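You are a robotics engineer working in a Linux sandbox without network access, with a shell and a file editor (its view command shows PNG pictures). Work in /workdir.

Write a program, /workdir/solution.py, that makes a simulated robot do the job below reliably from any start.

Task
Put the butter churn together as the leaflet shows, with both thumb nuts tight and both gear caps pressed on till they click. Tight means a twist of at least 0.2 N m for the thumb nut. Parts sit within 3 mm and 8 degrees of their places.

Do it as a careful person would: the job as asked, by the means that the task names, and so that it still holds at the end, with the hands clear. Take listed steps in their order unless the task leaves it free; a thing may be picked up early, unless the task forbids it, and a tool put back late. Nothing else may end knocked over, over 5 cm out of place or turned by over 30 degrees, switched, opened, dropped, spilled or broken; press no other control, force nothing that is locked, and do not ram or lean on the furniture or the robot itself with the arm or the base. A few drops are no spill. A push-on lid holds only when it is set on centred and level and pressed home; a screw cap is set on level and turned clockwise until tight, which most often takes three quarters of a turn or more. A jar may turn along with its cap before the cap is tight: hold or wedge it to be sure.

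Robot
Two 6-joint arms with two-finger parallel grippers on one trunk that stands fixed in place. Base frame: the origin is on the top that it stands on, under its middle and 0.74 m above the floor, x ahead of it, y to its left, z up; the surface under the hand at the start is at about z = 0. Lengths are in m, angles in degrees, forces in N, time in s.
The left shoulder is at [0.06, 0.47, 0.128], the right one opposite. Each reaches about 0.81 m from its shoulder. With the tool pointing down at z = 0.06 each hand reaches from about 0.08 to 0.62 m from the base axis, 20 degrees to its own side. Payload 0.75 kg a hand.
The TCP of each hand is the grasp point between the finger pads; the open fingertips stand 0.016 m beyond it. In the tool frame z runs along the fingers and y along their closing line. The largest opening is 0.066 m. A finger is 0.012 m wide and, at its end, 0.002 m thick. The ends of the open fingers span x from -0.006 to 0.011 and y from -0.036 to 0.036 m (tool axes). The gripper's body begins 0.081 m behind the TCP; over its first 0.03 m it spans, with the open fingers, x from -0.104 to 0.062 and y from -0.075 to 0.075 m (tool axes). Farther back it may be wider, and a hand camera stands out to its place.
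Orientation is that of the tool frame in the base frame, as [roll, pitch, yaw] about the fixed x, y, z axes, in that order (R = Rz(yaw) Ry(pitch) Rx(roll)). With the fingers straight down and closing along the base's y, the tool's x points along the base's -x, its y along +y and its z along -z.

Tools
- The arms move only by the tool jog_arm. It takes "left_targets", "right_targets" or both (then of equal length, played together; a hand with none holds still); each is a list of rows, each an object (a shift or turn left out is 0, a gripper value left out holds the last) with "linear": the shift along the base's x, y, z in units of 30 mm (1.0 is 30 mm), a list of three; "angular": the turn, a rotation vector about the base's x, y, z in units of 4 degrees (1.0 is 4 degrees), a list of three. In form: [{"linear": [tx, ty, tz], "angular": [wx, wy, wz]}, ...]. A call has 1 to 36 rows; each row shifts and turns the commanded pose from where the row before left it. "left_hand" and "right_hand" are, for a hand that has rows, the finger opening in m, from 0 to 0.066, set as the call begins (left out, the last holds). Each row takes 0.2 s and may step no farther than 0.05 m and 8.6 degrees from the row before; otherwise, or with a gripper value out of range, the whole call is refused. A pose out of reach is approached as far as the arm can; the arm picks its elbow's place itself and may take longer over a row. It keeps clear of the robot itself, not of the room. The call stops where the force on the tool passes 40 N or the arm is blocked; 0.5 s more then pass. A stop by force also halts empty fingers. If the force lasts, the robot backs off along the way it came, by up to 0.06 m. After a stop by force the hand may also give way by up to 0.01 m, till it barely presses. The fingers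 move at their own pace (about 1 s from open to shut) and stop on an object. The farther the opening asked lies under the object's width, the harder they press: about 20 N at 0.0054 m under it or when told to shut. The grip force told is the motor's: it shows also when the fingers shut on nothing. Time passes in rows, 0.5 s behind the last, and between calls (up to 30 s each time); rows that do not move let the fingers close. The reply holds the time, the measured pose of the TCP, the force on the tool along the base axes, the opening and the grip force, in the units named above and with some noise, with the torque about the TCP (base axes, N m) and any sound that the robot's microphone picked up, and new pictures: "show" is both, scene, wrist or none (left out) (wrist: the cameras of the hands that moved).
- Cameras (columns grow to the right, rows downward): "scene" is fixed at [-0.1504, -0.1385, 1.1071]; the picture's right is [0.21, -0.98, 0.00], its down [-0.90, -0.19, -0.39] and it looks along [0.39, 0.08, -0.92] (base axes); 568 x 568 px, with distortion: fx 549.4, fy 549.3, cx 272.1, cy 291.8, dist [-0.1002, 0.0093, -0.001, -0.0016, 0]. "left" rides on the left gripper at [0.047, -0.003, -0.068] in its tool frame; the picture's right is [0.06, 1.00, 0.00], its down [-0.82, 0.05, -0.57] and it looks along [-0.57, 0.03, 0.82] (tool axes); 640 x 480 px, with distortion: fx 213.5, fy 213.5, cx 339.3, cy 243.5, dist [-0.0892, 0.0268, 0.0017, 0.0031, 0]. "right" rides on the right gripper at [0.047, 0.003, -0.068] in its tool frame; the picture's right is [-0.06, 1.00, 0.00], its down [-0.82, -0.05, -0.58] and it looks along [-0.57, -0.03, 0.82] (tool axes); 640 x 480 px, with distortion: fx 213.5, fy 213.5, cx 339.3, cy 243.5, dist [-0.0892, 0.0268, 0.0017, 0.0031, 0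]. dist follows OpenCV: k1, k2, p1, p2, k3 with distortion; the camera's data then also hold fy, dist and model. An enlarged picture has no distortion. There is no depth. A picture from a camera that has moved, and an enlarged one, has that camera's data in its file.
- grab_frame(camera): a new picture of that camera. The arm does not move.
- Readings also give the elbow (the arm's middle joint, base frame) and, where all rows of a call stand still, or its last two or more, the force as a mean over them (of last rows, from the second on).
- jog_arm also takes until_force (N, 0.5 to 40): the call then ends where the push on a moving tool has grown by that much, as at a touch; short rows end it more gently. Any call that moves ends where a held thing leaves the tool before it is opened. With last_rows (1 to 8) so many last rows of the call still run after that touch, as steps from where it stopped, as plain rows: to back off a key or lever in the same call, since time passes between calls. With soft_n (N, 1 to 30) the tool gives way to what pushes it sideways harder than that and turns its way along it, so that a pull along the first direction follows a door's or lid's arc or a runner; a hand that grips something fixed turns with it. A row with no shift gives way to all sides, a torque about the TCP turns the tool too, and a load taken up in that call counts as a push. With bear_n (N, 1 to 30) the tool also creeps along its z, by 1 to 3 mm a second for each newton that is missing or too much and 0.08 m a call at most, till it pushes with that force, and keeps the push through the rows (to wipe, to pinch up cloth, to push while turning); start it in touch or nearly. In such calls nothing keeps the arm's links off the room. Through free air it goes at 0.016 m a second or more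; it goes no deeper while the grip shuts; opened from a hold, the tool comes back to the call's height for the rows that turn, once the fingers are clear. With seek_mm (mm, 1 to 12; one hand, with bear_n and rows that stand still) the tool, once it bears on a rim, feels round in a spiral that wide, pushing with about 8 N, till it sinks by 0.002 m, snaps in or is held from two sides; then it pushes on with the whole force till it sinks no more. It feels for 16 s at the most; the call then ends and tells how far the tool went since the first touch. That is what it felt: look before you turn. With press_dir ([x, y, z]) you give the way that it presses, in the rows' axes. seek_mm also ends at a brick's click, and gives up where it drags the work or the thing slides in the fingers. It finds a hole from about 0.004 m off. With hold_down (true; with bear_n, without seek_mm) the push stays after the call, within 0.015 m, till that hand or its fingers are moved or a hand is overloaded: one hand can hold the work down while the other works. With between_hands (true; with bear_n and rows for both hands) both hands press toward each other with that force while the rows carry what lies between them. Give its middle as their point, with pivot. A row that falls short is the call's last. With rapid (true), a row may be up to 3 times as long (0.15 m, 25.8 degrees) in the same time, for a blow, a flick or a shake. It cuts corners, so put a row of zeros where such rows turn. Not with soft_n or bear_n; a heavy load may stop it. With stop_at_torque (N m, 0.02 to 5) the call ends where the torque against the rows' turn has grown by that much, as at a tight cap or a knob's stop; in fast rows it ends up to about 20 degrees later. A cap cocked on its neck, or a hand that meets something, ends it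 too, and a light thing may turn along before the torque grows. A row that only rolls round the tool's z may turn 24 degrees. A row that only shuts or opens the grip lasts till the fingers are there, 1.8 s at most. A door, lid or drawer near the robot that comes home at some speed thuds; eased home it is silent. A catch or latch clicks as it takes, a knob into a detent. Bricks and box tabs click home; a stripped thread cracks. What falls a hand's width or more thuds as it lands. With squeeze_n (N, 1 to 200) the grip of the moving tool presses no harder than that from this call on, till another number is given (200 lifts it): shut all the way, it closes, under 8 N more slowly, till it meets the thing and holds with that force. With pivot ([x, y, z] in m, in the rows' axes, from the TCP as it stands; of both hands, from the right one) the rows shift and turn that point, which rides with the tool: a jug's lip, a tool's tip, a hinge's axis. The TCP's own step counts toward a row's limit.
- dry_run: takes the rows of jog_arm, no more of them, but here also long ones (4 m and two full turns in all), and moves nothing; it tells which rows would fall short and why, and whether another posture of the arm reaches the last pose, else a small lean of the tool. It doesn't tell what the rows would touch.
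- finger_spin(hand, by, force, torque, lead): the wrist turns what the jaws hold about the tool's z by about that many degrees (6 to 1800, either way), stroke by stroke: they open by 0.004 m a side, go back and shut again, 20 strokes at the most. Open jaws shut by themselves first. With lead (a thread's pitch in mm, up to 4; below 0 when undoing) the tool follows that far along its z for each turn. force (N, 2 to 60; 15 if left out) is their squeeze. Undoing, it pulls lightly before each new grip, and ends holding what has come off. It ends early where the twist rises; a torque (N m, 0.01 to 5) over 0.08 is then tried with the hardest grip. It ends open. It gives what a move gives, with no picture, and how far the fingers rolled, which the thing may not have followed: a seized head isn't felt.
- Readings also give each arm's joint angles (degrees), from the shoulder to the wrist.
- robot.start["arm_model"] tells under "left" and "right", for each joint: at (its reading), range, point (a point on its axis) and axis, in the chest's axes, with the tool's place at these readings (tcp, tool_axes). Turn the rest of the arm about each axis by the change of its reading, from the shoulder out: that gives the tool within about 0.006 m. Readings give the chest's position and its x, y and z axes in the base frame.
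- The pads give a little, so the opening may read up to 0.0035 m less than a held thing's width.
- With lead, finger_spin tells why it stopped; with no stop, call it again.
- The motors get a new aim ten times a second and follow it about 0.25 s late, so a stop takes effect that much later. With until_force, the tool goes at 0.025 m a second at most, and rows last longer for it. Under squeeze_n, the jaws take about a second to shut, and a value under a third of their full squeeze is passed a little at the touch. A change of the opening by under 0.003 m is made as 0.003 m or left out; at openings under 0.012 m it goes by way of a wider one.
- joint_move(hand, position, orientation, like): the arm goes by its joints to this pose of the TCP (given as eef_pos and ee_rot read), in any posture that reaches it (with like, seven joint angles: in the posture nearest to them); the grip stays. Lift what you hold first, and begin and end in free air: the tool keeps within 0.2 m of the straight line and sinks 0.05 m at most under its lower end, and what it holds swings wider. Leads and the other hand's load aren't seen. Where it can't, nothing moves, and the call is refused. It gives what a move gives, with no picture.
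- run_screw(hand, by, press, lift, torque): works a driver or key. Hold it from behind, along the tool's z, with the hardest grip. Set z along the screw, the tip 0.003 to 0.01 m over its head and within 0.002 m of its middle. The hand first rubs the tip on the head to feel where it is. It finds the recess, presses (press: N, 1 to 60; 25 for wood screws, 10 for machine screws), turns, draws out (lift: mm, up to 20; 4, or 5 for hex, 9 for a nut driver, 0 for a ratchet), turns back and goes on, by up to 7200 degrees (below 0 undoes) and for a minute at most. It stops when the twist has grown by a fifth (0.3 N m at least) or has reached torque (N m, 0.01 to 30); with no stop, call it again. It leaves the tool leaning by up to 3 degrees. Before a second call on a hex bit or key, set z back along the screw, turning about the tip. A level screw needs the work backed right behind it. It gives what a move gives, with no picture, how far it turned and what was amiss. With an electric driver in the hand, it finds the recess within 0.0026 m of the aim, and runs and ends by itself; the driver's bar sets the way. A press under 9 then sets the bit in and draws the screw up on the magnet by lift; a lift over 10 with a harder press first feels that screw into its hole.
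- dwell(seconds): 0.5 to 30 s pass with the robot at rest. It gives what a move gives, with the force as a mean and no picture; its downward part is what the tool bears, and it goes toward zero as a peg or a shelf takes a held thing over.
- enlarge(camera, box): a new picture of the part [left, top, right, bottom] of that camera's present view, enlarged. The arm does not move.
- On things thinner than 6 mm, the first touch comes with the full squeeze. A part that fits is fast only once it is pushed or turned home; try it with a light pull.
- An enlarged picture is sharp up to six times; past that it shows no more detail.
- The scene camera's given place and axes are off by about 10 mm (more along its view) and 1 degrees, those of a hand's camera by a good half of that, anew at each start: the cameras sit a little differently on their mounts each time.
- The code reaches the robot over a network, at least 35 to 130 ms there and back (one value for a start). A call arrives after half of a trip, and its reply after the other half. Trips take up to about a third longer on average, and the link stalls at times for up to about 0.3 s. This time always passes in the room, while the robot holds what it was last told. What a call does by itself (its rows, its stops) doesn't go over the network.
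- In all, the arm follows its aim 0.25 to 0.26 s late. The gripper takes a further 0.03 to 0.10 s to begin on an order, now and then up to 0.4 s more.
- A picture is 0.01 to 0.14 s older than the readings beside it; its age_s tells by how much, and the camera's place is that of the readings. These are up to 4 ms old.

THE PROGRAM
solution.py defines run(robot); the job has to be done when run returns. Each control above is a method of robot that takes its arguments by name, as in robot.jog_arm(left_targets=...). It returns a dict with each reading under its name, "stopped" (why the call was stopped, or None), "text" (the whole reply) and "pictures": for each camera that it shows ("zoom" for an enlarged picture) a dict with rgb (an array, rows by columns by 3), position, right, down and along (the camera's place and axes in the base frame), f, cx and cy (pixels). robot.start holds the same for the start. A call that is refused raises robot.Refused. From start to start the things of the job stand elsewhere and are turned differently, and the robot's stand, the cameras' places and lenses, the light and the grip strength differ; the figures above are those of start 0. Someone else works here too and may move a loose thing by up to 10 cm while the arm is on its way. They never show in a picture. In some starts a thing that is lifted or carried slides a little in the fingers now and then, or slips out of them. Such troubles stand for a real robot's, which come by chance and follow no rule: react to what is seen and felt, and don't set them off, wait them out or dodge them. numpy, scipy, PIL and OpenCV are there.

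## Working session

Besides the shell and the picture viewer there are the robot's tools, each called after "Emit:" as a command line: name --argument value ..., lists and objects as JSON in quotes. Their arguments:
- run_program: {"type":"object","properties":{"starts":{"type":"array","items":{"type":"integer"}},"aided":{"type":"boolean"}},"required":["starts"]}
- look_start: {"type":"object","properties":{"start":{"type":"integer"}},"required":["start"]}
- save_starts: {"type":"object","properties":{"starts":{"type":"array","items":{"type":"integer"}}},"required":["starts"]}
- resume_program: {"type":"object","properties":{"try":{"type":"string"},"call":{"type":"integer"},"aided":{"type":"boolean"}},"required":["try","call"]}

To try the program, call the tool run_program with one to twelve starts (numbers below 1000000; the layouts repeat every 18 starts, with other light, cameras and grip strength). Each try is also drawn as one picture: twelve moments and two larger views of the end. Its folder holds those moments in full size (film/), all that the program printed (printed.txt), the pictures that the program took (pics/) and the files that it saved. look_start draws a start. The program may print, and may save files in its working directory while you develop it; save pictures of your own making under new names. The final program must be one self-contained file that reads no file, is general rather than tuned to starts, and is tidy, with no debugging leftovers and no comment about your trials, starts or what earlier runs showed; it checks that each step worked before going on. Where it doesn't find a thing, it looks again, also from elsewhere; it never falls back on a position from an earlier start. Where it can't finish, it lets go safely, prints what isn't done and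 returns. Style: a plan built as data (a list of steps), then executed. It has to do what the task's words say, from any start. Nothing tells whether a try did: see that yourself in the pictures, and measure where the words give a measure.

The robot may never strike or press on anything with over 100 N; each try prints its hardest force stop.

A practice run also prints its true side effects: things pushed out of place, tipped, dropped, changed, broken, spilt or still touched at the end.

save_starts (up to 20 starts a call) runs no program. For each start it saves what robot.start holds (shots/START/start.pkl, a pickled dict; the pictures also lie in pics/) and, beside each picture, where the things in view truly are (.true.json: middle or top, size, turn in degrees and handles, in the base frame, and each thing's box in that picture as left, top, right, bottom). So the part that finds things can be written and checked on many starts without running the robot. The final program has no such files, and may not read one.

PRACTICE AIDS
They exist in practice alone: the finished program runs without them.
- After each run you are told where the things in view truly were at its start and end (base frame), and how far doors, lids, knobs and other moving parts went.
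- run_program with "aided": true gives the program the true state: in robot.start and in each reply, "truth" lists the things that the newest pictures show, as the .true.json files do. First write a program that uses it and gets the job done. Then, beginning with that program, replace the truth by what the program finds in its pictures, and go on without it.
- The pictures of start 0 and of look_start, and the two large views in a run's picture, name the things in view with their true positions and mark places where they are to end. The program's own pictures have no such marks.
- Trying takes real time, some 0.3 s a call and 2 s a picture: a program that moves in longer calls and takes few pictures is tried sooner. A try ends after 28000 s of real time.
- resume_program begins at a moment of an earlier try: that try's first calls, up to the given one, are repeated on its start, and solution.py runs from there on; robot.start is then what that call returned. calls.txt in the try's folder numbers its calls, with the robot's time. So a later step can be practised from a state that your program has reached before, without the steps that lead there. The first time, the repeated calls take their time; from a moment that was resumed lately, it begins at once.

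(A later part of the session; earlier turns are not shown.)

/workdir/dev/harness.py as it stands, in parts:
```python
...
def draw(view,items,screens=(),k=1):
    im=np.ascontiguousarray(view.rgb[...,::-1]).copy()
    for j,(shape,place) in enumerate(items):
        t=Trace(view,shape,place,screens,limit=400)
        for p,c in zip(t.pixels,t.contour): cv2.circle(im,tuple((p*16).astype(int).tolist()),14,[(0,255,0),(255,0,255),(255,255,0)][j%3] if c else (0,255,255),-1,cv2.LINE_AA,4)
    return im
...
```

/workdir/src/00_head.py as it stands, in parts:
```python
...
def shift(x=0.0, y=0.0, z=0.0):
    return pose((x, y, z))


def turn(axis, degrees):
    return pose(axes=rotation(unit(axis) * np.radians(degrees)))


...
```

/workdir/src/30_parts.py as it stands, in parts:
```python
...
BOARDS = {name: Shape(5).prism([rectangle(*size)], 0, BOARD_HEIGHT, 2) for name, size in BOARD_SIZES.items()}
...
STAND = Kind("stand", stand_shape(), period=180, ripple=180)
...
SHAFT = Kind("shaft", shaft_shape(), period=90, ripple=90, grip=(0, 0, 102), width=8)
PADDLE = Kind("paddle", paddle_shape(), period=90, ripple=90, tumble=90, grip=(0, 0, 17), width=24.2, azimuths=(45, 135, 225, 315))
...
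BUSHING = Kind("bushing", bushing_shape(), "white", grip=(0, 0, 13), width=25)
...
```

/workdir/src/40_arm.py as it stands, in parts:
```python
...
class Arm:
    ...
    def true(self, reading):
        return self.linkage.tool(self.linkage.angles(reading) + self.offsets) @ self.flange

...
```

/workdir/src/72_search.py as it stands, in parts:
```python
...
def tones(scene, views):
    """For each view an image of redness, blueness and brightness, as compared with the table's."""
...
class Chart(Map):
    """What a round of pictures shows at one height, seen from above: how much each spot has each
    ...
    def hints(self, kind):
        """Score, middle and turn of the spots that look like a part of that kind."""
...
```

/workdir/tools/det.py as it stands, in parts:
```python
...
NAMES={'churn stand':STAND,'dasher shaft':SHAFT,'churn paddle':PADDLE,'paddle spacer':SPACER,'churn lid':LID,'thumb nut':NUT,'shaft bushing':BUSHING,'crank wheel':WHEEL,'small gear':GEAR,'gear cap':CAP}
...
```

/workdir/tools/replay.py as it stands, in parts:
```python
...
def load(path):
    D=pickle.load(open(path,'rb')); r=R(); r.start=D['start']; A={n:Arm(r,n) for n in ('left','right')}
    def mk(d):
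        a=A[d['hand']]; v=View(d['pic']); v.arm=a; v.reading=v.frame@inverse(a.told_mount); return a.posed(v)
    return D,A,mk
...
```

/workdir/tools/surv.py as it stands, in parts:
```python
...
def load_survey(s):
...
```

```bash
cd /workdir; cat src/80_hands.py src/90_job.py; echo ------; cat dev/harness.py dev/watch.py dev/common.py dev/e8.py; echo -----; cat tools/det.py tools/surv.py tools/fake.py tools/plans.py tools/lib.py tools/b1.py
```

```text
# ---------------------------------------------------------------- taking and fitting

class Descent:
    """Lowers a tool on the plumb line through its goal. The arm is soft, so it has met something
    when it falls behind its command."""

    def __init__(self, arm, goal):
        self.arm, self.goal = arm, goal
        self.behind = 0.0

    @property
    def height(self):
        return self.arm.tool[2, 3] - self.goal[2, 3]

    @property
    def astray(self):
        return np.linalg.norm(self.arm.tool[:2, 3] - self.goal[:2, 3])

    def step(self, down, steering=0.5):
        before, miss = self.height, change(self.arm.tool, self.goal)
        self.arm.nudge(np.r_[steering * miss[:2], -down], 0.5 * miss[3:] * (steering > 0))
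        self.behind = max(0.0, self.behind + down - (before - self.height))
        if self.arm.reply["stopped"]:
            raise Setback("the hand was stopped on its way down")

    def approach(self, height, within):
        """Comes down through free air to that height, and at most `within` mm off the line."""
        for _ in range(3):
            for _ in range(16):
                room = self.height - height
                if room < 1.5 and self.astray < within or room < -1:
                    break
                self.step(np.clip(room / (1.5 if self.astray < within else 3), 0, 10), 0.6)
            self.behind = 0.0
            if self.astray < within:
                return
            self.arm.nudge(12 * Z)

    def sink(self, height, stride=3.0, steering=0.0, patience=8.0):
        """Goes on down to that height; False if something stops the tool first."""
        force = self.arm.force[2]
        while self.height > height + 0.4:
            if self.behind > patience or self.arm.force[2] > force + patience:
                return False
            self.step(np.clip(self.height - height + 0.5, 1.5, stride), steering * (self.behind < 3))
            self.behind *= 0.9
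        return True

    def ease(self):
        self.arm.nudge(self.behind * Z)
        self.behind = 0.0


def take(scene, thing, way):
    """Looks closely at the part, pinches it and lifts it."""
    arm, kind = way.arm, thing.kind
    top = apply(thing.place, kind.hull.corners)[:, 2].max()
    rise = top + 6 - apply(thing.place, kind.grip)[2]
    hover = shift(z=rise + 22) @ thing.place @ inverse(way.grip)
    scene.travel(arm, hover, 66)
    measure_loose(scene, arm, thing, hover)
    tool = thing.place @ inverse(way.grip)
    scene.travel(arm, shift(z=rise + 18) @ tool, way.jaws)
    descent = Descent(arm, tool)
    descent.approach(rise, 1.5)
    if not descent.sink(0.3, 6, 0.5) and descent.height > 3:
        raise Setback(f"the fingers met something beside the {kind.name}")
    descent.ease()
    thing.grip, arm.load = inverse(arm.tool) @ thing.place, thing
    arm.grip(0)
    measure_load(arm)
    arm.go(shift(z=40) @ tool, 8)


def let_go(arm, rise):
    thing = arm.load
    thing.place = arm.tool @ thing.grip
    thing.grip = arm.load = None
    arm.grip(thing.kind.width + 8)
    arm.go(shift(z=rise) @ arm.tool, 12)


# ---------------------------------------------------------------- the job

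@dataclass
class Step:
    """One part of the leaflet. It ends at `seat` in its host's frame, meets its guide `entry` mm
    above that, and may be let go up to `drop` mm above it, to slide home by its weight."""

    words: str
    kind: Kind
    host: Kind
    seat: tuple
    entry: float
    drop: float = 0

    def place(self, scene):
        """The seat, on the plumb line through the guide's mouth."""
        host = scene.fitted(self.host)[0].place
        return pose(apply(host, self.seat + self.entry * Z) - self.entry * Z) @ turn(Z, heading(host))

    def ends(self, seat, grip):
        if self.kind is NUT and (angle_between(grip[:3, 2], -Z) > 4 or np.hypot(*apply(grip, NUT.middle)[:2]) > 2):
            return []
        return [(drop / 8, shift(z=drop) @ seat @ turn(Z, spin), self.entry + 10 - drop)
                for spin in range(0, 360, self.kind.period or 15) for drop in {0, self.drop / 2, self.drop}]


def set_down(scene, arm, end):
    scene.travel(arm, shift(z=30) @ end @ inverse(arm.load.grip))
    measure_load(arm)
    goal = end @ inverse(arm.load.grip)
    descent = Descent(arm, goal)
    descent.approach(8, 3)
    descent.sink(-2, patience=5)
    descent.ease()
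    let_go(arm, arm.load.kind.height + 15)


def bring(scene, arm, step):
    """Brings the held part to just above its guide. Gives the descent to its seat, and the height
    above the seat at which the part may be let go."""
    thing, seat = arm.load, step.place(scene)
    cost, end = Planner(scene, thing).best_end(arm, thing.grip, step.ends(seat, thing.grip))
    if cost == np.inf:
        raise Setback(f"the {thing.kind.name} sits askew in the fingers")
    within = inverse(seat) @ end
    spin, drop = pose(axes=within), within[2, 3]
    hover = seat @ spin @ inverse(thing.grip)
    hover = arm.raised(hover, hover[2, 3] + step.entry + 28)
    scene.travel(arm, hover)
    measure_load(arm)
    stand, host = scene.fitted(STAND)[0], scene.fitted(step.host)[0]
    mouths = apply(seat, [(*hole, step.entry - 5) for hole in thing.kind.holes])
    views = stereo(scene, arm, hover, churn_shape(scene), stand.place, mouths, 32)
    measure_churn(scene, views, 0.3 * len(mouths) ** 2, 8)
    if host is not stand:
        prior = firmness(0.4, 0.3, 1, 5) if host.kind is SHAFT else firmness(0.6, 0.3, 0.2, 0.3)
        host.place = measure_fitted(scene, views, host, [host.place], prior, 2).place
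    scene.travel(arm, hover)
    measure_load(arm)
    descent = Descent(arm, step.place(scene) @ spin @ inverse(thing.grip))
    descent.approach(step.entry + 4, 0.7)
    return descent, drop


def inspect(scene, arm, step, thing):
    """Looks at the part that was let go. Tells how far it is off its seat, as a shift and a turn."""
    kind, stand = thing.kind, scene.fitted(STAND)[0]
    seat = step.place(scene)
    seat = seat @ turn(Z, heading(inverse(seat) @ thing.place))
    base = arm.raised(arm.tool, max(ball[2] for part in scene.fitted() for ball in [apply(part.place, part.kind.height * Z)]) + 35)
    views = stereo(scene, arm, base, kind.shape, seat, [apply(seat, kind.middle)], max(1.15 * kind.size + 10, 35))
    measure_churn(scene, [arm.picture(apply(stand.place, 100 * Z), 110)] + views, 2, 10, [(kind.shape, seat)])
    seat = step.place(scene)
    seat = seat @ turn(Z, heading(inverse(seat) @ thing.place))
    heights = np.linspace(0, step.entry, 2 + int(step.entry / 8))
    guesses = [guess for height in heights for guess in spun(kind, shift(z=height) @ seat)]
    found = measure_fitted(scene, views, thing, guesses, firmness(1.5, 5, 2, 5), 0)
    thing.place = found.place
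    return found, difference(seat, found.place)


PLAN = [
    Step("the shaft into the jar's bearing", SHAFT, STAND, (0, 0, BEARING_TOP - 20), 20),
    Step("a paddle onto the shaft", PADDLE, SHAFT, (0, 0, 24), 106, drop=28),
    Step("the spacer onto the shaft", SPACER, SHAFT, (0, 0, 46), 84, drop=24),
    Step("the other paddle onto the shaft", PADDLE, SHAFT, (0, 0, 60), 70, drop=12),
    Step("the lid onto the posts", LID, STAND, (0, 0, JAR_TOP), 26),
    Step("the left thumb nut onto its post", NUT, STAND, (-POST_SPAN, 0, JAR_TOP + LID_THICKNESS), 19),
    Step("the right thumb nut onto its post", NUT, STAND, (POST_SPAN, 0, JAR_TOP + LID_THICKNESS), 19),
    Step("the bushing into the lid", BUSHING, SHAFT, (0, 0, 92.2), 37.8),
    Step("the crank wheel onto the lid's axle", WHEEL, LID, (*AXLE, BOSS_TOP), 22.8),
    Step("the small gear onto the shaft", GEAR, SHAFT, (0, 0, 108.6), 21.4),
    Step("a gear cap onto the shaft", CAP, SHAFT, (0, 0, 122), 8),
    Step("the other gear cap onto the axle", CAP, LID, (*AXLE, 28), 10),
]
------
import pickle, os, sys, time
np.set_printoptions(precision=2,suppress=True,linewidth=200)
START=int(os.getcwd().split('start')[-1].split('_')[0]) if 'start' in os.getcwd() else -1
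DEG=np.array([1,1,1,57.3,57.3,57.3])
class Dev: calls=0; clock=0; n=0; truth={}; shots=[]; base=0
_log=open('log.txt','w',buffering=1) if START>=0 else sys.stdout
def log(*a): print(f'[{Dev.calls} {Dev.clock:.0f}s]',*a,file=_log)
class Proxy:
    def __init__(s,robot): s.r=robot; s.start=robot.start; s.Refused=robot.Refused; s.seen(robot.start)
    def seen(s,r):
        if 'clock' in r: Dev.clock=r['clock']
        if r.get('truth'): Dev.truth=r['truth']
    def __getattr__(s,name):
        def call(**k):
            Dev.calls+=1; r=getattr(s.r,name)(**k); s.seen(r)
            extra=[l for l in r['text'].split('\n') if not l.startswith(('clock','left_','right_','chest','truth')) and 'allow a turn' not in l and l]
            if r['stopped'] or (extra and name not in ('enlarge','grab_frame','dry_run')): log('  >>',name,r['stopped'],' | '.join(extra)[:400])
            return r
        return call
def draw(view,items,screens=(),k=1):
    im=np.ascontiguousarray(view.rgb[...,::-1]).copy()
    for j,(shape,place) in enumerate(items):
        t=Trace(view,shape,place,screens,limit=400)
        for p,c in zip(t.pixels,t.contour): cv2.circle(im,tuple((p*16).astype(int).tolist()),14,[(0,255,0),(255,0,255),(255,255,0)][j%3] if c else (0,255,255),-1,cv2.LINE_AA,4)
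    return im
def snap(tag,view,items=(),screens=()):
    if START<0: return
    os.makedirs('dbg',exist_ok=True); Dev.n+=1; im=draw(view,items,screens); name=f'{Dev.n:03d}_{Dev.calls}_{tag}'.replace(' ','-')
    cv2.putText(im,name,(3,18),0,0.6,(0,0,0),3); cv2.putText(im,name,(3,18),0,0.6,(255,255,255),1); cv2.imwrite(f'dbg/{name}.jpg',im)
    pic=dict(png=cv2.imencode('.png',view.rgb)[1],f=view.focal[0],fy=view.focal[1],cx=view.centre[0],cy=view.centre[1],dist=view.distortion)
    arm=getattr(view,'arm',None)
    pickle.dump(dict(tag=tag,pic=pic,frame=view.frame,tool=getattr(view,'tool',None),opening=arm.opening if arm else None,places=[p for _,p in items]),open(f'dbg/{name}.pkl','wb'))
def scene_snap(robot,tag,point,radius=60):
    v=View(robot.start['pictures']['scene']) if 'scene' in robot.start.get('pictures',{}) else View(robot.grab_frame(camera='scene')['pictures']['scene'])
    c=v.project(point); h=max(radius*v.scale(point),45); c=np.clip(c,h,567-h)
    snap(tag,View(robot.enlarge(camera='scene',box=np.r_[c-h,c+h].astype(int).tolist())['pictures']['zoom']))
KINDS={k.name:k for k in list(globals().values()) if isinstance(k,Kind)}
class Packer(pickle.Pickler):
    def persistent_id(s,o):
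        if isinstance(o,Kind): return 'K'+o.name
        if isinstance(o,Proxy): return 'R'
        if isinstance(o,type) and o.__name__ in globals() and globals()[o.__name__] is o and o.__module__==Thing.__module__: return 'C'+o.__name__
def checkpoint(scene,tag):
    for a in scene.arms: a.reply={k:v for k,v in a.reply.items() if k!='pictures'}
    Packer(open(f'state_{tag}.pkl','wb')).dump((scene,Dev.calls)); log('CHECKPOINT',tag,'call',Dev.calls)
def restore(robot,path):
    class U(pickle.Unpickler):
        def persistent_load(s,k): return robot if k=='R' else KINDS[k[1:]] if k[0]=='K' else globals()[k[1:]]
    scene,Dev.calls=U(open(path,"rb")).load()
    for a in scene.arms: a.twist=0.0
    return scene
NAMES={'dasher shaft':SHAFT,'churn paddle':PADDLE,'paddle spacer':SPACER,'churn lid':LID,'thumb nut':NUT,'shaft bushing':BUSHING,'crank wheel':WHEEL,'small gear':GEAR,'gear cap':CAP}
def true_place(t): return shift(*(1e3*np.array(t['centre'][:2])),1e3*t['foot_top_z'][0])@turn(Z,t['yaw'])
def _wrap(name,after):
    f=globals()[name]
    def g(*a,**k):
        t=time.process_time(); r=f(*a,**k); after(r,time.process_time()-t,*a,**k); return r
    globals()[name]=g
def _nm(shape): return next((k.name for k in KINDS.values() if k.shape is shape),'churn')
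def _bf(r,t,views,shape,guesses,prior,reach,screens=()):
    who=sys._getframe(2).f_code.co_name.replace('measure_','')
    log(f'fit {who} {_nm(shape)} s={r.score:.2f} n={r.count:.0f} d=',difference(guesses[0],r.place)*DEG,'at',r.place[:3,3].round(1),f'tilt {angle_between(r.place[:3,2],Z):.1f} {t:.1f}s')
    for v in views: snap(f'{who} {_nm(shape)}',v,[(shape,r.place)],screens)
_wrap('best_fit',_bf)
def state(arm,goal): return 'off',(arm.tool[:3,3]-goal[:3,3]).round(1),'F',arm.force,'rot',(np.degrees(rotation_vector(arm.tool[:3,:3]@goal[:3,:3].T))).round(1),'open %.1f'%arm.opening
def way_text(w,thing):
    if w.arm is None: return 'none'
    t=thing.place@inverse(w.grip); e=w.end@inverse(w.grip)
    return f'{w.arm.name} cost {w.cost:.1f} jaws {w.jaws:.0f} pick az {heading(t@turn(Y,180)):.0f} slant {slant(t):.0f} slack {w.arm.slack(t):.0f} | end az {heading(e@turn(Y,180)):.0f} slant {slant(e):.0f} slack {w.arm.slack(e):.0f} at {w.end[:3,3].round()}'

def _meth(cls,name,after):
    f=getattr(cls,name)
    def g(s,*a,**k):
        n=Dev.calls; r=f(s,*a,**k); after(s,r,Dev.calls-n,*a,**k); return r
    setattr(cls,name,g)
_meth(Descent,'approach',lambda s,r,n,h,w: log(f'approach {h:.1f} in {n}:',*state(s.arm,s.goal)))
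_meth(Descent,'sink',lambda s,r,n,h,*a,**k: log(f'sink {h:.1f} {r} in {n}:',*state(s.arm,s.goal),'behind %.1f'%s.behind))
_meth(Descent,'step',lambda s,r,n,d,*a: getattr(Dev,'verbose',0) and log(f'     {d:.1f}',*state(s.arm,s.goal),'behind %.1f'%s.behind))
def survey(scene):
    views=[]
    for a in scene.arms: park(scene,a)
    for a,s in zip(scene.arms,(1,-1)):
        f=locate_camera(a); log('fingers',f.score)
        for i,(x,y,az) in enumerate([(300,480,0),(170,330,0),(330,290,45),(350,100,-10),(200,90,-50),(250,260,-80)]):
            scene.travel(a,upright((x,y*s,255),az*s)); v=a.picture(); v.cover(fingers(66),v.tool); v.screens=[]; views.append(v)
        park(scene,a)
    scene.boards,score=calibrate(scene.arms,views); log('calib',score,[a.offsets for a in scene.arms])
    return views
def truth_things(scene,T):
    for t in T:
        if t['name']=='churn stand': scene.things.insert(0,Thing(STAND,true_place(t),fitted=True))
        if t['name'] in NAMES: scene.things.append(Thing(NAMES[t['name']],true_place(t)))
        if t['name']=='churn leaflet': scene.leaflet=true_place(t)@turn(Z,90)@shift(-96)
def aided_scene(robot):
    scene=Scene(robot); survey(scene); truth_things(scene,robot.start['truth']); return scene
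def azi(arm,p): d=p-arm.linkage.shoulder; return np.degrees(np.arctan2(d[1],d[0]))
def other(scene,arm): return [a for a in scene.arms if a is not arm][0]
def observe(scene,arm,p):
    o=other(scene,arm); az=azi(o,p); az-=np.sign(az)*20; scene.travel(o,upright((*(p[:2]+polar(-165,az)),165),az,45)); return o
def watch(o,p,tag,r=25): snap('obs '+tag,o.picture(np.array(p),r))
def fetch(scene,step,thing):
    for _ in range(3):
        seat=step.place(scene); t=time.process_time(); way,direct=Planner(scene,thing).plan(seat,lambda g:step.ends(seat,g))
        log('WAY',thing.kind.name,direct,way_text(way,thing),'%.1fs'%(time.process_time()-t))
        park(scene,other(scene,way.arm)); take(scene,thing,way)
        if direct: return way.arm
        set_down(scene,way.arm,way.end)
def loose(scene,kind): return [t for t in scene.things if t.kind is kind and not t.fitted]
def run(robot):
    robot=Proxy(robot); scene=restore(robot,f'/workdir/runs/015_start{START}/state_spun2.pkl'); L,R=scene.arms
    arm=R; th=arm.load; th.grip=arm.load=None
    def tr():
        arm.picture(); n=[t for t in Dev.truth if 'nut' in t['name'] and t['centre'][2]>0.1][0]; l=[t for t in Dev.truth if t['name']=='churn lid'][0]
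        return f"nut {n['yaw']} {n['centre']} lid {l['yaw']} spin {arm.linkage.angles(arm.reading)[5]:.1f} twist {arm.twist:.2f} F {arm.force} open {arm.opening:.1f}"
    log(tr())
    p=PLAN[6].place(scene); v=arm.picture(p[:3,3]+7*Z,30)
    f=best_fit([v],NUT.shape,spun(NUT,p),firmness(10,2,1,8),12); log('nut in tool',(inverse(v.tool)@f.place)[:3,3])
    goal=upright(f.place[:3,3]+20*Z,heading(arm.tool@turn(Y,180)))
    for k in range(4): arm.nudge(0.7*change(arm.tool,goal)[:3],0.5*change(arm.tool,goal)[3:])
    log(*state(arm,goal)); arm.roll(-100); out=[]
    for k in range(6): arm.roll(4); out.append(arm.twist)
    log('free',np.array(out),tr()); arm.grip(0); log(tr())
    for k in range(16):
        for j in range(2): arm.roll(5); out.append(arm.twist)
        log(np.array(out[-2:]),tr())
        if arm.twist<-0.5: break
    for k in range(4):
        for j in range(3): arm.roll(-3); out.append(arm.twist)
        log(np.array(out[-3:]),tr())
-----
exec(open('/workdir/tools/surv.py').read())
NAMES={'churn stand':STAND,'dasher shaft':SHAFT,'churn paddle':PADDLE,'paddle spacer':SPACER,'churn lid':LID,'thumb nut':NUT,'shaft bushing':BUSHING,'crank wheel':WHEEL,'small gear':GEAR,'gear cap':CAP}
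def report(scene,T):
    out=[]
    for th in scene.things:
        c=[t for t in T if NAMES.get(t['name']) is th.kind]
        if not c: out.append(f'{th.kind.name[-5:]}?{th.middle.round()}'); continue
        t=min(c,key=lambda t:np.linalg.norm(1e3*np.array(t['centre'])-th.middle)); d=th.middle-1e3*np.array(t['centre']); e=wrapped(heading(th.place)-t['yaw'],th.kind.period) if th.kind.period and th.kind is not GEAR else 0
        out.append(f"{th.kind.name[-5:]} {np.hypot(*d[:2]):.0f}"+(f"/{e:.0f}d" if abs(e)>6 else '')+(' !!!' if np.hypot(*d[:2])>15 else ''))
    return ' | '.join(out)
def chart_image(scene,c,leaflet):
    q=c.cues; im=np.dstack([q['blue']+q['white'],q['green']+q['white']+q['brass']*.7,q['red']+q['white']+q['brass']])+q['wood'][...,None]*.5; im=np.clip(im*255,0,255).astype(np.uint8)
    px=lambda p: tuple(int(x) for x in ((np.array(p[:2])-c.low)/c.pitch)[::-1])
    for b in scene.clutter[::2]: cv2.circle(im,px(b),0,(255,0,255),-1)
    for th in scene.things: cv2.circle(im,px(th.middle),int(th.kind.radius/2)+4,(0,255,255),1)
    return np.ascontiguousarray(im[::-1,::-1])
if __name__=='__main__':
  ims=[]
  for s in map(int,sys.argv[1:] or SURVEYS):
    scene,views,T=load_survey(s); t=time.time()
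    for v in views: v.screens=[]
    charts,leaflet=study(scene,views,[st.kind for st in PLAN]); lf=[t for t in T if 'leaflet' in t['name']][0]
    print(s,'%.0fs'%(time.time()-t),report(scene,T),'| leaf',(leaflet[:2,3]-1e3*np.array(lf['centre'][:2])).round(),round(heading(leaflet)-lf['yaw']-90),flush=True)
    ims.append(label(chart_image(scene,charts[0],leaflet),str(s)))
  ims+=[ims[0]*0]*(len(ims)%2); cv2.imwrite('/tmp/m.png',np.vstack([np.hstack(ims[i:i+2]) for i in range(0,len(ims),2)]))
exec(open('/workdir/tools/lib.py').read())
import time
class Rb: pass
def load_survey(s):
    path=f'/tmp/surv{s}.pkl'
    D=pickle.load(open(f'/workdir/runs/009_start{s}/survey.pkl','rb')); r=Rb(); r.start=D['start']; scene=Scene(r); views=[]
    for a in scene.arms:
        fp=[d for d in D['out'] if d['hand']==a.name and d['tag']=='finger'][0]['pic']
        def pic(around=None,radius=0,p=None,a=a):
            v=View(p or fp); v.arm,v.reading=a,v.frame@inverse(a.told_mount); a.posed(v); return v
        a.picture=pic; a.opening=66; locate_camera(a)
        for d in D['out']:
            if d['hand']==a.name and d['tag']=='raw': v=pic(p=d['pic']); v.cover(fingers(66),v.tool); views.append(v)
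    if os.path.exists(path):
        scene.boards,cal=pickle.load(open(path,'rb'))
        for a,(o,f) in zip(scene.arms,cal): a.offsets,a.flange=o,f
        for v in views: v.arm.posed(v)
    else:
        scene.boards,score=calibrate(scene.arms,views); pickle.dump((scene.boards,[(a.offsets,a.flange) for a in scene.arms]),open(path,'wb'))
    T=json.load(open(f'/workdir/shots/{s}/pics/000_scene.true.json')); T=T if isinstance(T,list) else T['things']
    return scene,views,T
SURVEYS=(0,1,2,3,4,7,10,12,14)
# crude fake robot to catch exceptions before a real run
import pickle,sys,numpy as np,importlib.util,os
from scipy.spatial.transform import Rotation as Ro
class Fake:
    class Refused(Exception): pass
        D=pickle.load(open(path,'rb')); s.start=D['start']; s.D=D; s.st={k:v for k,v in s.start.items()}; s.n=0
        s.mount={n:np.linalg.inv(s.T(n))@s.C(s.start['pictures'][n]) for n in ('left','right')}; s.i={'left':0,'right':0}
    def T(s,n): T=np.eye(4); T[:3,3]=s.st[n+'_eef_pos']; T[:3,:3]=Ro.from_euler('xyz',s.st[n+'_ee_rot'],degrees=True).as_matrix(); return T
    def C(s,p): T=np.eye(4); T[:3,3]=p['position']; T[:3,:3]=np.c_[p['right'],p['down'],p['along']]; return T
    def rep(s,**k): s.n+=1; return {**s.st,'text':'','stopped':None,'pictures':{},**k}
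    def jog_arm(s,**k):
        for n in ('left','right'):
            T=s.T(n)
            for r in k.get(n+'_targets',[]):
                assert np.linalg.norm(r['linear'])*30<=50 and np.linalg.norm(r['angular'])*4<=8.6,r
                T[:3,3]+=np.array(r['linear'])*.03; T[:3,:3]=Ro.from_rotvec(np.radians(r['angular'])*4).as_matrix()@T[:3,:3]
            s.st[n+'_eef_pos']=list(T[:3,3]); s.st[n+'_ee_rot']=list(Ro.from_matrix(T[:3,:3]).as_euler('xyz',degrees=True))
            if n+'_hand' in k: s.st[n+'_opening']=k[n+'_hand']
        return s.rep()
    def pic(s,n,p):
        if n=='scene': return s.start['pictures']['scene']
        C=s.T(n)@s.mount[n]; return {**p,'position':C[:3,3],'right':C[:3,0],'down':C[:3,1],'along':C[:3,2]}
    def grab_frame(s,camera):
        if camera=='scene': return s.rep(pictures={camera:s.pic(camera,None)})
        L=[d for d in s.D['out'] if d['hand']==camera and d['tag']=='raw']; p=L[s.i[camera]%6]['pic']; s.i[camera]+=1
        return s.rep(pictures={camera:p if s.i[camera]<=6 else s.pic(camera,p)})
    def enlarge(s,camera,box): return s.rep(pictures={'zoom':s.pic(camera,[d for d in s.D['out'] if d['hand']==camera.replace('scene','left') and d['tag']=='finger'][0]['pic'])})
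    def dry_run(s,**k): return s.rep(text='every row is in reach')
    def __getattr__(s,n): return lambda **k: s.rep()
os.makedirs('/tmp/fake_start0',exist_ok=True); os.chdir('/tmp/fake_start0')
spec=importlib.util.spec_from_file_location('sol','/workdir/solution.py'); m=importlib.util.module_from_spec(spec); sys.modules['sol']=m; spec.loader.exec_module(m)
r=Fake(f'/workdir/runs/009_start{sys.argv[1] if len(sys.argv)>1 else 0}/survey.pkl'); m.run(r); print('calls',r.n)
# offline: what the planner does in each layout (truth places, nominal arms)
exec(open('/workdir/tools/lib.py').read())
import time
exec(open('/workdir/dev/harness.py').read()); exec(open('/workdir/dev/watch.py').read()); exec(open('/workdir/dev/common.py').read())
class R: pass
def layout(s):
    r=R(); r.start=pickle.load(open(f'/workdir/shots/{s}/start.pkl','rb')); T=json.load(open(f'/workdir/shots/{s}/pics/000_scene.true.json')); T=T if isinstance(T,list) else T['things']
    scene=Scene(r); truth_things(scene,T); scene.boards={t['name']:true_place(t) for t in T if t['name'] in BOARDS}
    for t in scene.things:
        if t.kind not in (STAND,SHAFT): t.place[2,3]=scene.ground(t.place[None,:3,3])[0]
    return scene
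if __name__=='__main__':
  for s in map(int,sys.argv[1:]):
    scene=layout(s); print('layout',s,scene.things[0].place[:2,3])
    for step in PLAN:
        th=loose(scene,step.kind)[0]
        for _ in range(3):
            seat=step.place(scene); t=time.process_time()
            try: way,direct=Planner(scene,th).plan(seat,lambda g:step.ends(seat,g))
            except Setback as e: print('  !!',e); way=Way(end=seat); break
            print('  ',th.kind.name[-6:].ljust(6),th.place[:2,3].round(),'' if direct else 'FERRY',way_text(way,th),'%.1fs'%(time.process_time()-t))
            th.place=way.end
            if direct: break
        th.place=pose(seat[:3,3],way.end); th.fitted=True
import glob, pickle, sys, json, os
sys.path.insert(0,'/workdir/tools')
from plot import *
for f in sorted(glob.glob('/workdir/src/*.py')): exec(compile(open(f).read(),f,'exec'))
np.set_printoptions(precision=2,suppress=True,linewidth=200)
def draw(view,items,screens=(),im=None,k=1):
    if im is None: im=cv2.resize(view.rgb[...,::-1].copy(),None,fx=k,fy=k,interpolation=cv2.INTER_CUBIC)
    for j,(shape,place) in enumerate(items):
        t=Trace(view,shape,place,screens,limit=3000)
        for p,w,c in zip(t.pixels,t.weight,t.contour):
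            cv2.circle(im,tuple(((p+0.5)*k*16-8).astype(int).tolist()),14,[(0,255,0),(255,0,255),(255,255,0)][j%3] if c else (0,255,255),-1,cv2.LINE_AA,4)
    return im
def label(im,s): cv2.putText(im,s,(3,14),0,0.5,(0,0,0),3); cv2.putText(im,s,(3,14),0,0.5,(255,255,255),1); return im
def crop(im,c,w,h,out=None):
    u,v=int(c[0]-w/2),int(c[1]-h/2); M=np.float32([[1,0,-u],[0,1,-v]]); im=cv2.warpAffine(im,M,(int(w),int(h)))
    return im if out is None else cv2.resize(im,out,interpolation=cv2.INTER_AREA if out[0]<w else cv2.INTER_CUBIC)
exec(open('/workdir/tools/bundle.py').read())
def ld(f):
    d=pickle.load(open(f,'rb')); p=dict(d['pic']); p['rgb']=cv2.imdecode(p['png'],1); p.update(right=X,down=Y,along=Z,position=np.zeros(3))
    v=View(p,d['frame']); v.d=d
    if d['tool'] is not None: v.screens=[(h,d['tool']) for h in fingers(round(d['opening']))]
    return v
def stand(l=200,w=140,h=16,f=2.5,jr=60,jt=122,ji=57,br=12,b0=22,bt=47,bb=4.6,bc=2.5,e=78,fr=9,ft=19,pr=5.5,pt=122,sr=3,st=144):
    sh=Shape(5).prism([rectangle(l,w)],0,h,f)
    sh.turned([(jr,h),(jr,jt)],[(ji,h+4),(ji,jt)],solid=False)
    sh=sh.joined(Shape(2).turned([(br,b0),(br,bt,.5)],[(bb,b0),(bb,bt-bc),(bb+bc,bt)]))
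    for s in (1,-1): sh=sh.joined(Shape(2.5).turned([(fr,h),(fr,ft),(pr,ft),(pr,pt),(sr,pt),(sr,st,1)],at=(s*e,0)))
    return sh
if __name__=='__main__':
    G=[]
    for s in (12,5):
        fs=sorted(glob.glob(f'runs/011_start{s}/dbg/*.pkl'))
        for idx in ([0,1,2,3,15,18,19],[4,5,6,7,13,14]):
            vs=[ld(fs[i]) for i in idx]; p=vs[0].d['places'][0].copy(); p=shift(*p[:2,3])@turn(Z,heading(p)); G.append(dict(views=vs,place=p,anchor=p,prior=firmness(10,1,.7,3)))
    import inspect
    P={k:v.default for k,v in inspect.signature(stand).parameters.items()}
    P=bundle(stand,P,['h','jr','jt','ji','br','b0','bt','bb','bc','e','fr','ft','pr','pt','sr'],G,reaches=(14,10,8,5,4,3,3),sig=2)
    for g in G: print(difference(g['anchor'],g['place'])*[1,1,1,57.3,57.3,57.3])
    ims=show([dict(views=[G[0]['views'][i] for i in (1,3,4,6)],place=G[0]['place']),dict(views=[G[2]['views'][i] for i in (2,6)],place=G[2]['place'])],stand(**P),(640,480),False)
    cv2.imwrite('/tmp/m.png',np.vstack([np.hstack(ims[:3]),np.hstack(ims[3:])]))
```

```bash
cd /workdir; python3 tools/det.py 0 1 3 4 2>&1 | tail -8; ls shots | tr '\n' ' '; ls runs
```

```text
0 10s stand 4 | lid 4 | wheel 5 | r cap 5 | r cap 7 | pacer 5 |  gear 3 | b nut 5 | b nut 4 | shing 162 !!! | shaft 4 | addle 791/14d !!! | addle 985/-16d !!! | leaf [-94.   0.] 0
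1 9s stand 3 | lid 5 | wheel 5 | r cap 5 | r cap 4 | pacer 2 |  gear 4 | b nut 3 | b nut 5 | shing 3 | shaft 3 | addle 398 !!! | addle 801/-10d !!! | leaf [-103.   -7.] 2
3 10s stand 5 | lid 7 | wheel 5 | r cap 4 | r cap 5 | pacer 4 |  gear 6 | b nut 5 | b nut 8 | shing 4 | shaft 333/-28d !!! | addle 2 | addle 232/20d !!! | leaf [-103.   -6.] 1
4 10s stand 11 | lid 12 | wheel 11/6d | r cap 11 | r cap 10 | pacer 11 |  gear 13 | b nut 12 | b nut 11 | shing 10 | shaft 10 | addle 11 | addle 783 !!! | leaf [-98.   1.] 0
0 1 10 11 12 13 14 15 16 17 2 3 4 5 6 7 8 9 002_start0
003_start0
004_start0
004_start1
004_start2
005_start0
005_start3
006_start0
007_start2
008_start0
008_start12
008_start8
009_start0
009_start1
009_start10
009_start12
009_start14
009_start2
009_start3
009_start4
009_start7
010_start12
010_start5
011_start12
011_start5
012_start12
013_start12
014_start12
015_start12
016_start12
017_start12
018_start12
```

View /workdir/start0/pics/000_scene.png

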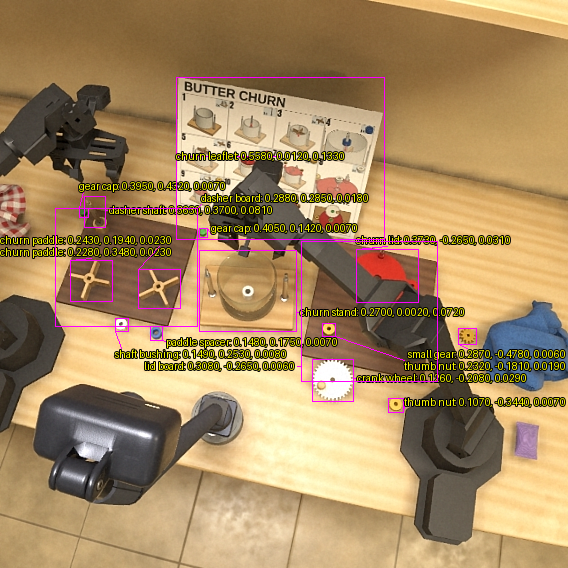

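View /tmp/m.png

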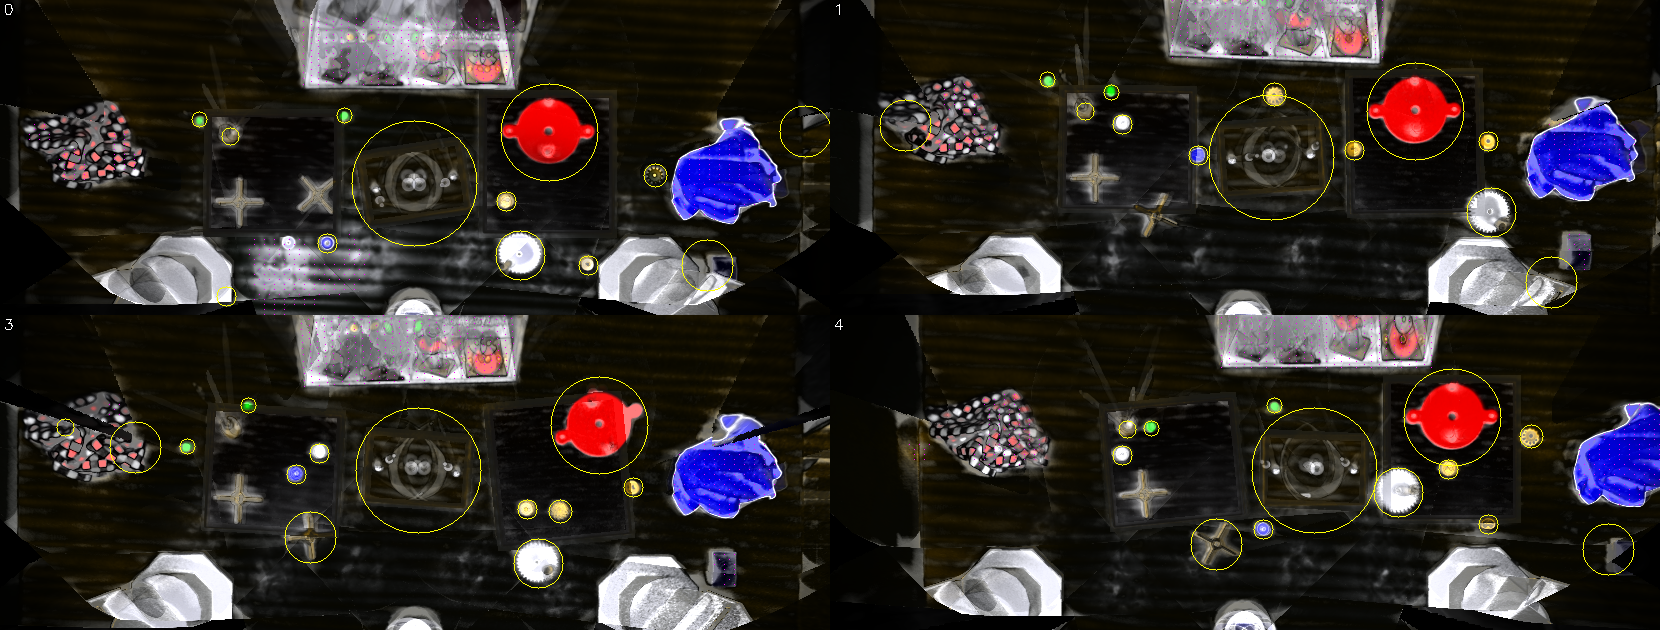

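```bash
cd /workdir; cat > /tmp/d1.py <<'E'
exec(open('/workdir/tools/det.py').read().split("if __name__")[0])
for s in (0,1,3,7):
    scene,views,T=load_survey(s)
    for v in views: v.screens=[]
    images=tones(scene,views); c=Chart(scene,views,images,(10,-830),(640,830),15); fo=cv2.blur(c.cues['foreign'],(35,35))
    for kind,nm in ((PADDLE,'churn paddle'),(BUSHING,'shaft bushing'),(SHAFT,'dasher shaft')):
        print(s,kind.name,[(np.array(t['centre'])*1e3).round() for t in T if t['name']==nm])
        for sc,m,ax in sorted(c.hints(kind),key=lambda h:-h[0])[:6]:
            cell=tuple(((m[:2]-c.low)/2).astype(int)); print('    %.2f'%sc,m,'foreign %.2f'%fo[cell])
    if s==0: cv2.imwrite('/tmp/m.png',np.vstack([np.clip(c.cues[k][::-1,::-1]*255,0,255).astype(np.uint8) for k in ('foreign','wood','white')]))
E
python3 /tmp/d1.py
```

```text
0 paddle [array([228., 348.,  23.]), array([243., 194.,  23.])]
    0.66 [238. 350.  23.] foreign 0.42
    0.60 [250. 196.  23.] foreign 0.45
    0.43 [44.  0. 11.] foreign 0.40
    0.43 [ 380. -628.   11.] foreign 0.62
    0.42 [ 108. -448.   11.] foreign 0.55
    0.40 [114. 446.  11.] foreign 0.57
0 bushing [array([149., 253.,   8.])]
    0.52 [  52. -388.    8.] foreign 0.42
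    0.51 [28.  0.  8.] foreign 0.55
    0.46 [ 132. -182.    8.] foreign 0.65
    0.44 [ 48. 382.   8.] foreign 0.46
    0.43 [ 104. -208.    8.] foreign 0.64
    0.42 [ 48. 568.   8.] foreign 0.40
0 shaft [array([363., 370.,  81.])]
    0.52 [18. -6.  5.] foreign 0.62
    0.51 [128. 484.   5.] foreign 0.59
    0.51 [120. 464.   5.] foreign 0.57
    0.51 [ 34. 536.   5.] foreign 0.32
    0.48 [ 322. -630.    5.] foreign 0.95
    0.48 [ 206. -578.    5.] foreign 0.56
1 paddle [array([278., 298.,  23.]), array([205., 177.,  20.])]
    0.57 [284. 298.  23.] foreign 0.43
    0.44 [40.  4. 11.] foreign 0.40
    0.43 [ 102. -446.   11.] foreign 0.56
    0.43 [ 140. -644.   11.] foreign 0.50
    0.42 [ 388. -630.   11.] foreign 0.62
    0.40 [ 60. 370.  11.] foreign 0.35
1 bushing [array([387., 246.,  20.])]
    0.63 [394. 244.  20.] foreign 0.37
    0.62 [24.  4.  8.] foreign 0.55
    0.51 [  48. -386.    8.] foreign 0.44
    0.48 [ 78. 604.   8.] foreign 0.37
    0.47 [ 66. 386.   8.] foreign 0.47
    0.42 [ 62. 450.   8.] foreign 0.46
1 shaft [array([413., 320.,  81.])]
    0.54 [ 308. -730.    5.] foreign 0.90
    0.54 [ 250. -628.    5.] foreign 0.57
    0.47 [14. -2.  5.] foreign 0.59
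    0.47 [ 160. -468.    5.] foreign 0.58
    0.46 [ 58. 392.   5.] foreign 0.41
    0.45 [ 380. -684.    5.] foreign 0.89
3 paddle [array([271., 351.,  23.]), array([197., 210.,  22.])]
    0.53 [272. 354.  23.] foreign 0.41
    0.49 [ 444. -436.   11.] foreign 0.61
    0.44 [ 274. -536.   11.] foreign 0.70
    0.42 [  98. -448.   11.] foreign 0.63
    0.40 [ 124. -596.   11.] foreign 0.50
    0.40 [36. -2. 11.] foreign 0.39
3 bushing [array([364., 194.,  20.])]
    0.64 [20. -4.  8.] foreign 0.48
    0.63 [366. 190.  20.] foreign 0.38
    0.50 [ 42. 390.   8.] foreign 0.46
    0.50 [ 152. -272.    8.] foreign 0.56
    0.47 [  24. -398.    8.] foreign 0.61
    0.46 [ 118. -244.    8.] foreign 0.59
3 shaft [array([407., 367.,  81.])]
    0.54 [ 300. -674.    5.] foreign 0.92
    0.53 [ 374. -622.    5.] foreign 0.76
    0.50 [ 246. -576.    5.] foreign 0.58
    0.46 [  48. -496.    5.] foreign 0.65
    0.46 [ 42. 606.   5.] foreign 0.40
    0.46 [114. 464.   5.] foreign 0.64
7 paddle [array([278., 198.,  23.]), array([338.,  41.,  23.])]
    0.59 [286. 202.  23.] foreign 0.44
    0.50 [348.  50.  23.] foreign 0.36
    0.42 [44. -2. 11.] foreign 0.39
    0.39 [ 518. -490.   11.] foreign 0.73
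    0.39 [ 416. -758.   11.] foreign 0.49
    0.39 [ 100. -440.   11.] foreign 0.47
7 bushing [array([372., 179.,  20.])]
    0.63 [378. 178.  20.] foreign 0.36
    0.57 [28. -4.  8.] foreign 0.57
    0.53 [  74. -394.    8.] foreign 0.44
    0.49 [ 28. 380.   8.] foreign 0.53
    0.48 [ 24. 400.   8.] foreign 0.63
    0.46 [ 306. -454.   20.] foreign 0.58
7 shaft [array([413., 220.,  81.])]
    0.57 [ 404. -736.    5.] foreign 0.51
    0.55 [ 520. -480.    5.] foreign 0.68
    0.47 [ 330. -672.    5.] foreign 0.68
    0.45 [  32. -544.    5.] foreign 0.24
    0.45 [18. -4.  5.] foreign 0.66
    0.42 [ 50. 624.   5.] foreign 0.37
```

View /tmp/m.png

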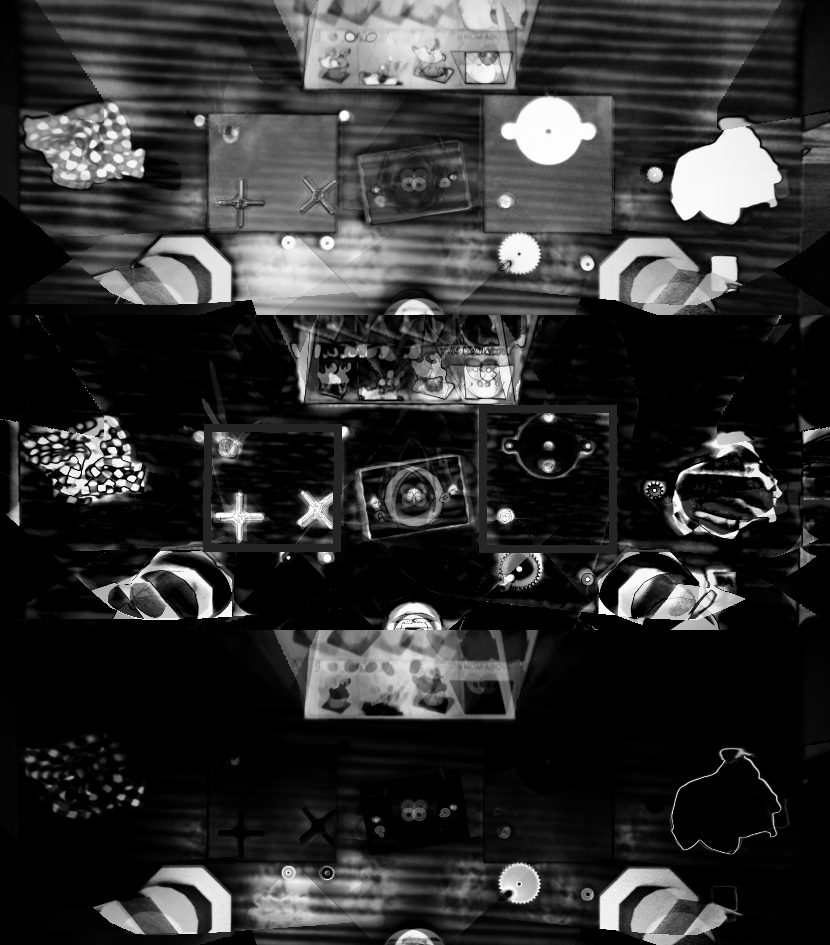

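```bash
cd /workdir; cat > /tmp/d2.py <<'E'
exec(open('/workdir/tools/det.py').read().split("if __name__")[0])
scene,views,T=load_survey(7)
st=[t for t in T if t['name']=='churn stand'][0]; print(st, [p[:3,3] for p in scene.boards.values()])
P=shift(*(1e3*np.array(st['centre'][:2])))@turn(Z,st['yaw'])
ims=[draw(v,[(STAND.shape,P)]) for v in views]
cv2.imwrite('/tmp/m.png',cv2.resize(np.vstack([np.hstack(ims[i:i+4]) for i in (0,4,8)]),None,fx=.75,fy=.75,interpolation=cv2.INTER_AREA))
for s in range(18):
    T=json.load(open(f'/workdir/shots/{s}/pics/000_scene.true.json')); T=T if isinstance(T,list) else T['things']
    g=lambda n:[t for t in T if t['name']==n][0]
    m=(np.array(g('dasher board')['centre'])+g('lid board')['centre'])/2
    print(s,(1e3*(g('churn stand')['centre']-m))[:2].round(),g('churn stand')['yaw'],sorted({t['name'] for t in T}-set(NAMES)-set(BOARDS)))
E
python3 /tmp/d2.py
```

```text
{'name': 'churn stand', 'centre': [0.313, -0.148, 0.072], 'size': [0.2, 0.14, 0.144], 'yaw': -91.0, 'tilt': 0, 'foot_top_z': [0.0, 0.144], 'box': [230, 213, 288, 315]} [array([341.86, 135.39,   0.  ]), array([ 365.44, -414.58,    0.  ])]
0 [-28.  -8.] -81.0 ['churn leaflet']
1 [-22.   1.] -86.0 ['churn leaflet']
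2 [-14. -14.] -80.0 ['churn leaflet']
3 [ 2. -1.] -94.0 ['churn leaflet']
4 [-29.  -4.] -90.0 ['churn leaflet']
5 [-3. -2.] -90.0 ['churn leaflet']
6 [-12. -14.] -94.0 ['churn leaflet']
7 [-35.  -8.] -91.0 ['churn leaflet']
8 [-21.  -6.] -90.0 ['churn leaflet']
9 [-30.   0.] -90.0 ['churn leaflet']
10 [-35.  -5.] -92.0 ['churn leaflet']
11 [-33.   0.] -92.0 ['churn leaflet']
12 [-21.  -3.] -90.0 ['churn leaflet']
13 [-10.  -8.] -90.0 ['churn leaflet']Traceback (most recent call last):
  File "/tmp/d2.py", line 10, in <module>
    m=(np.array(g('dasher board')['centre'])+g('lid board')['centre'])/2
                ~^^^^^^^^^^^^^^^^
  File "/tmp/d2.py", line 9, in <lambda>
    g=lambda n:[t for t in T if t['name']==n][0]
               ~~~~~~~~~~~~~~~~~~~~~~~~~~~~~~^^^
IndexError: list index out of range
```

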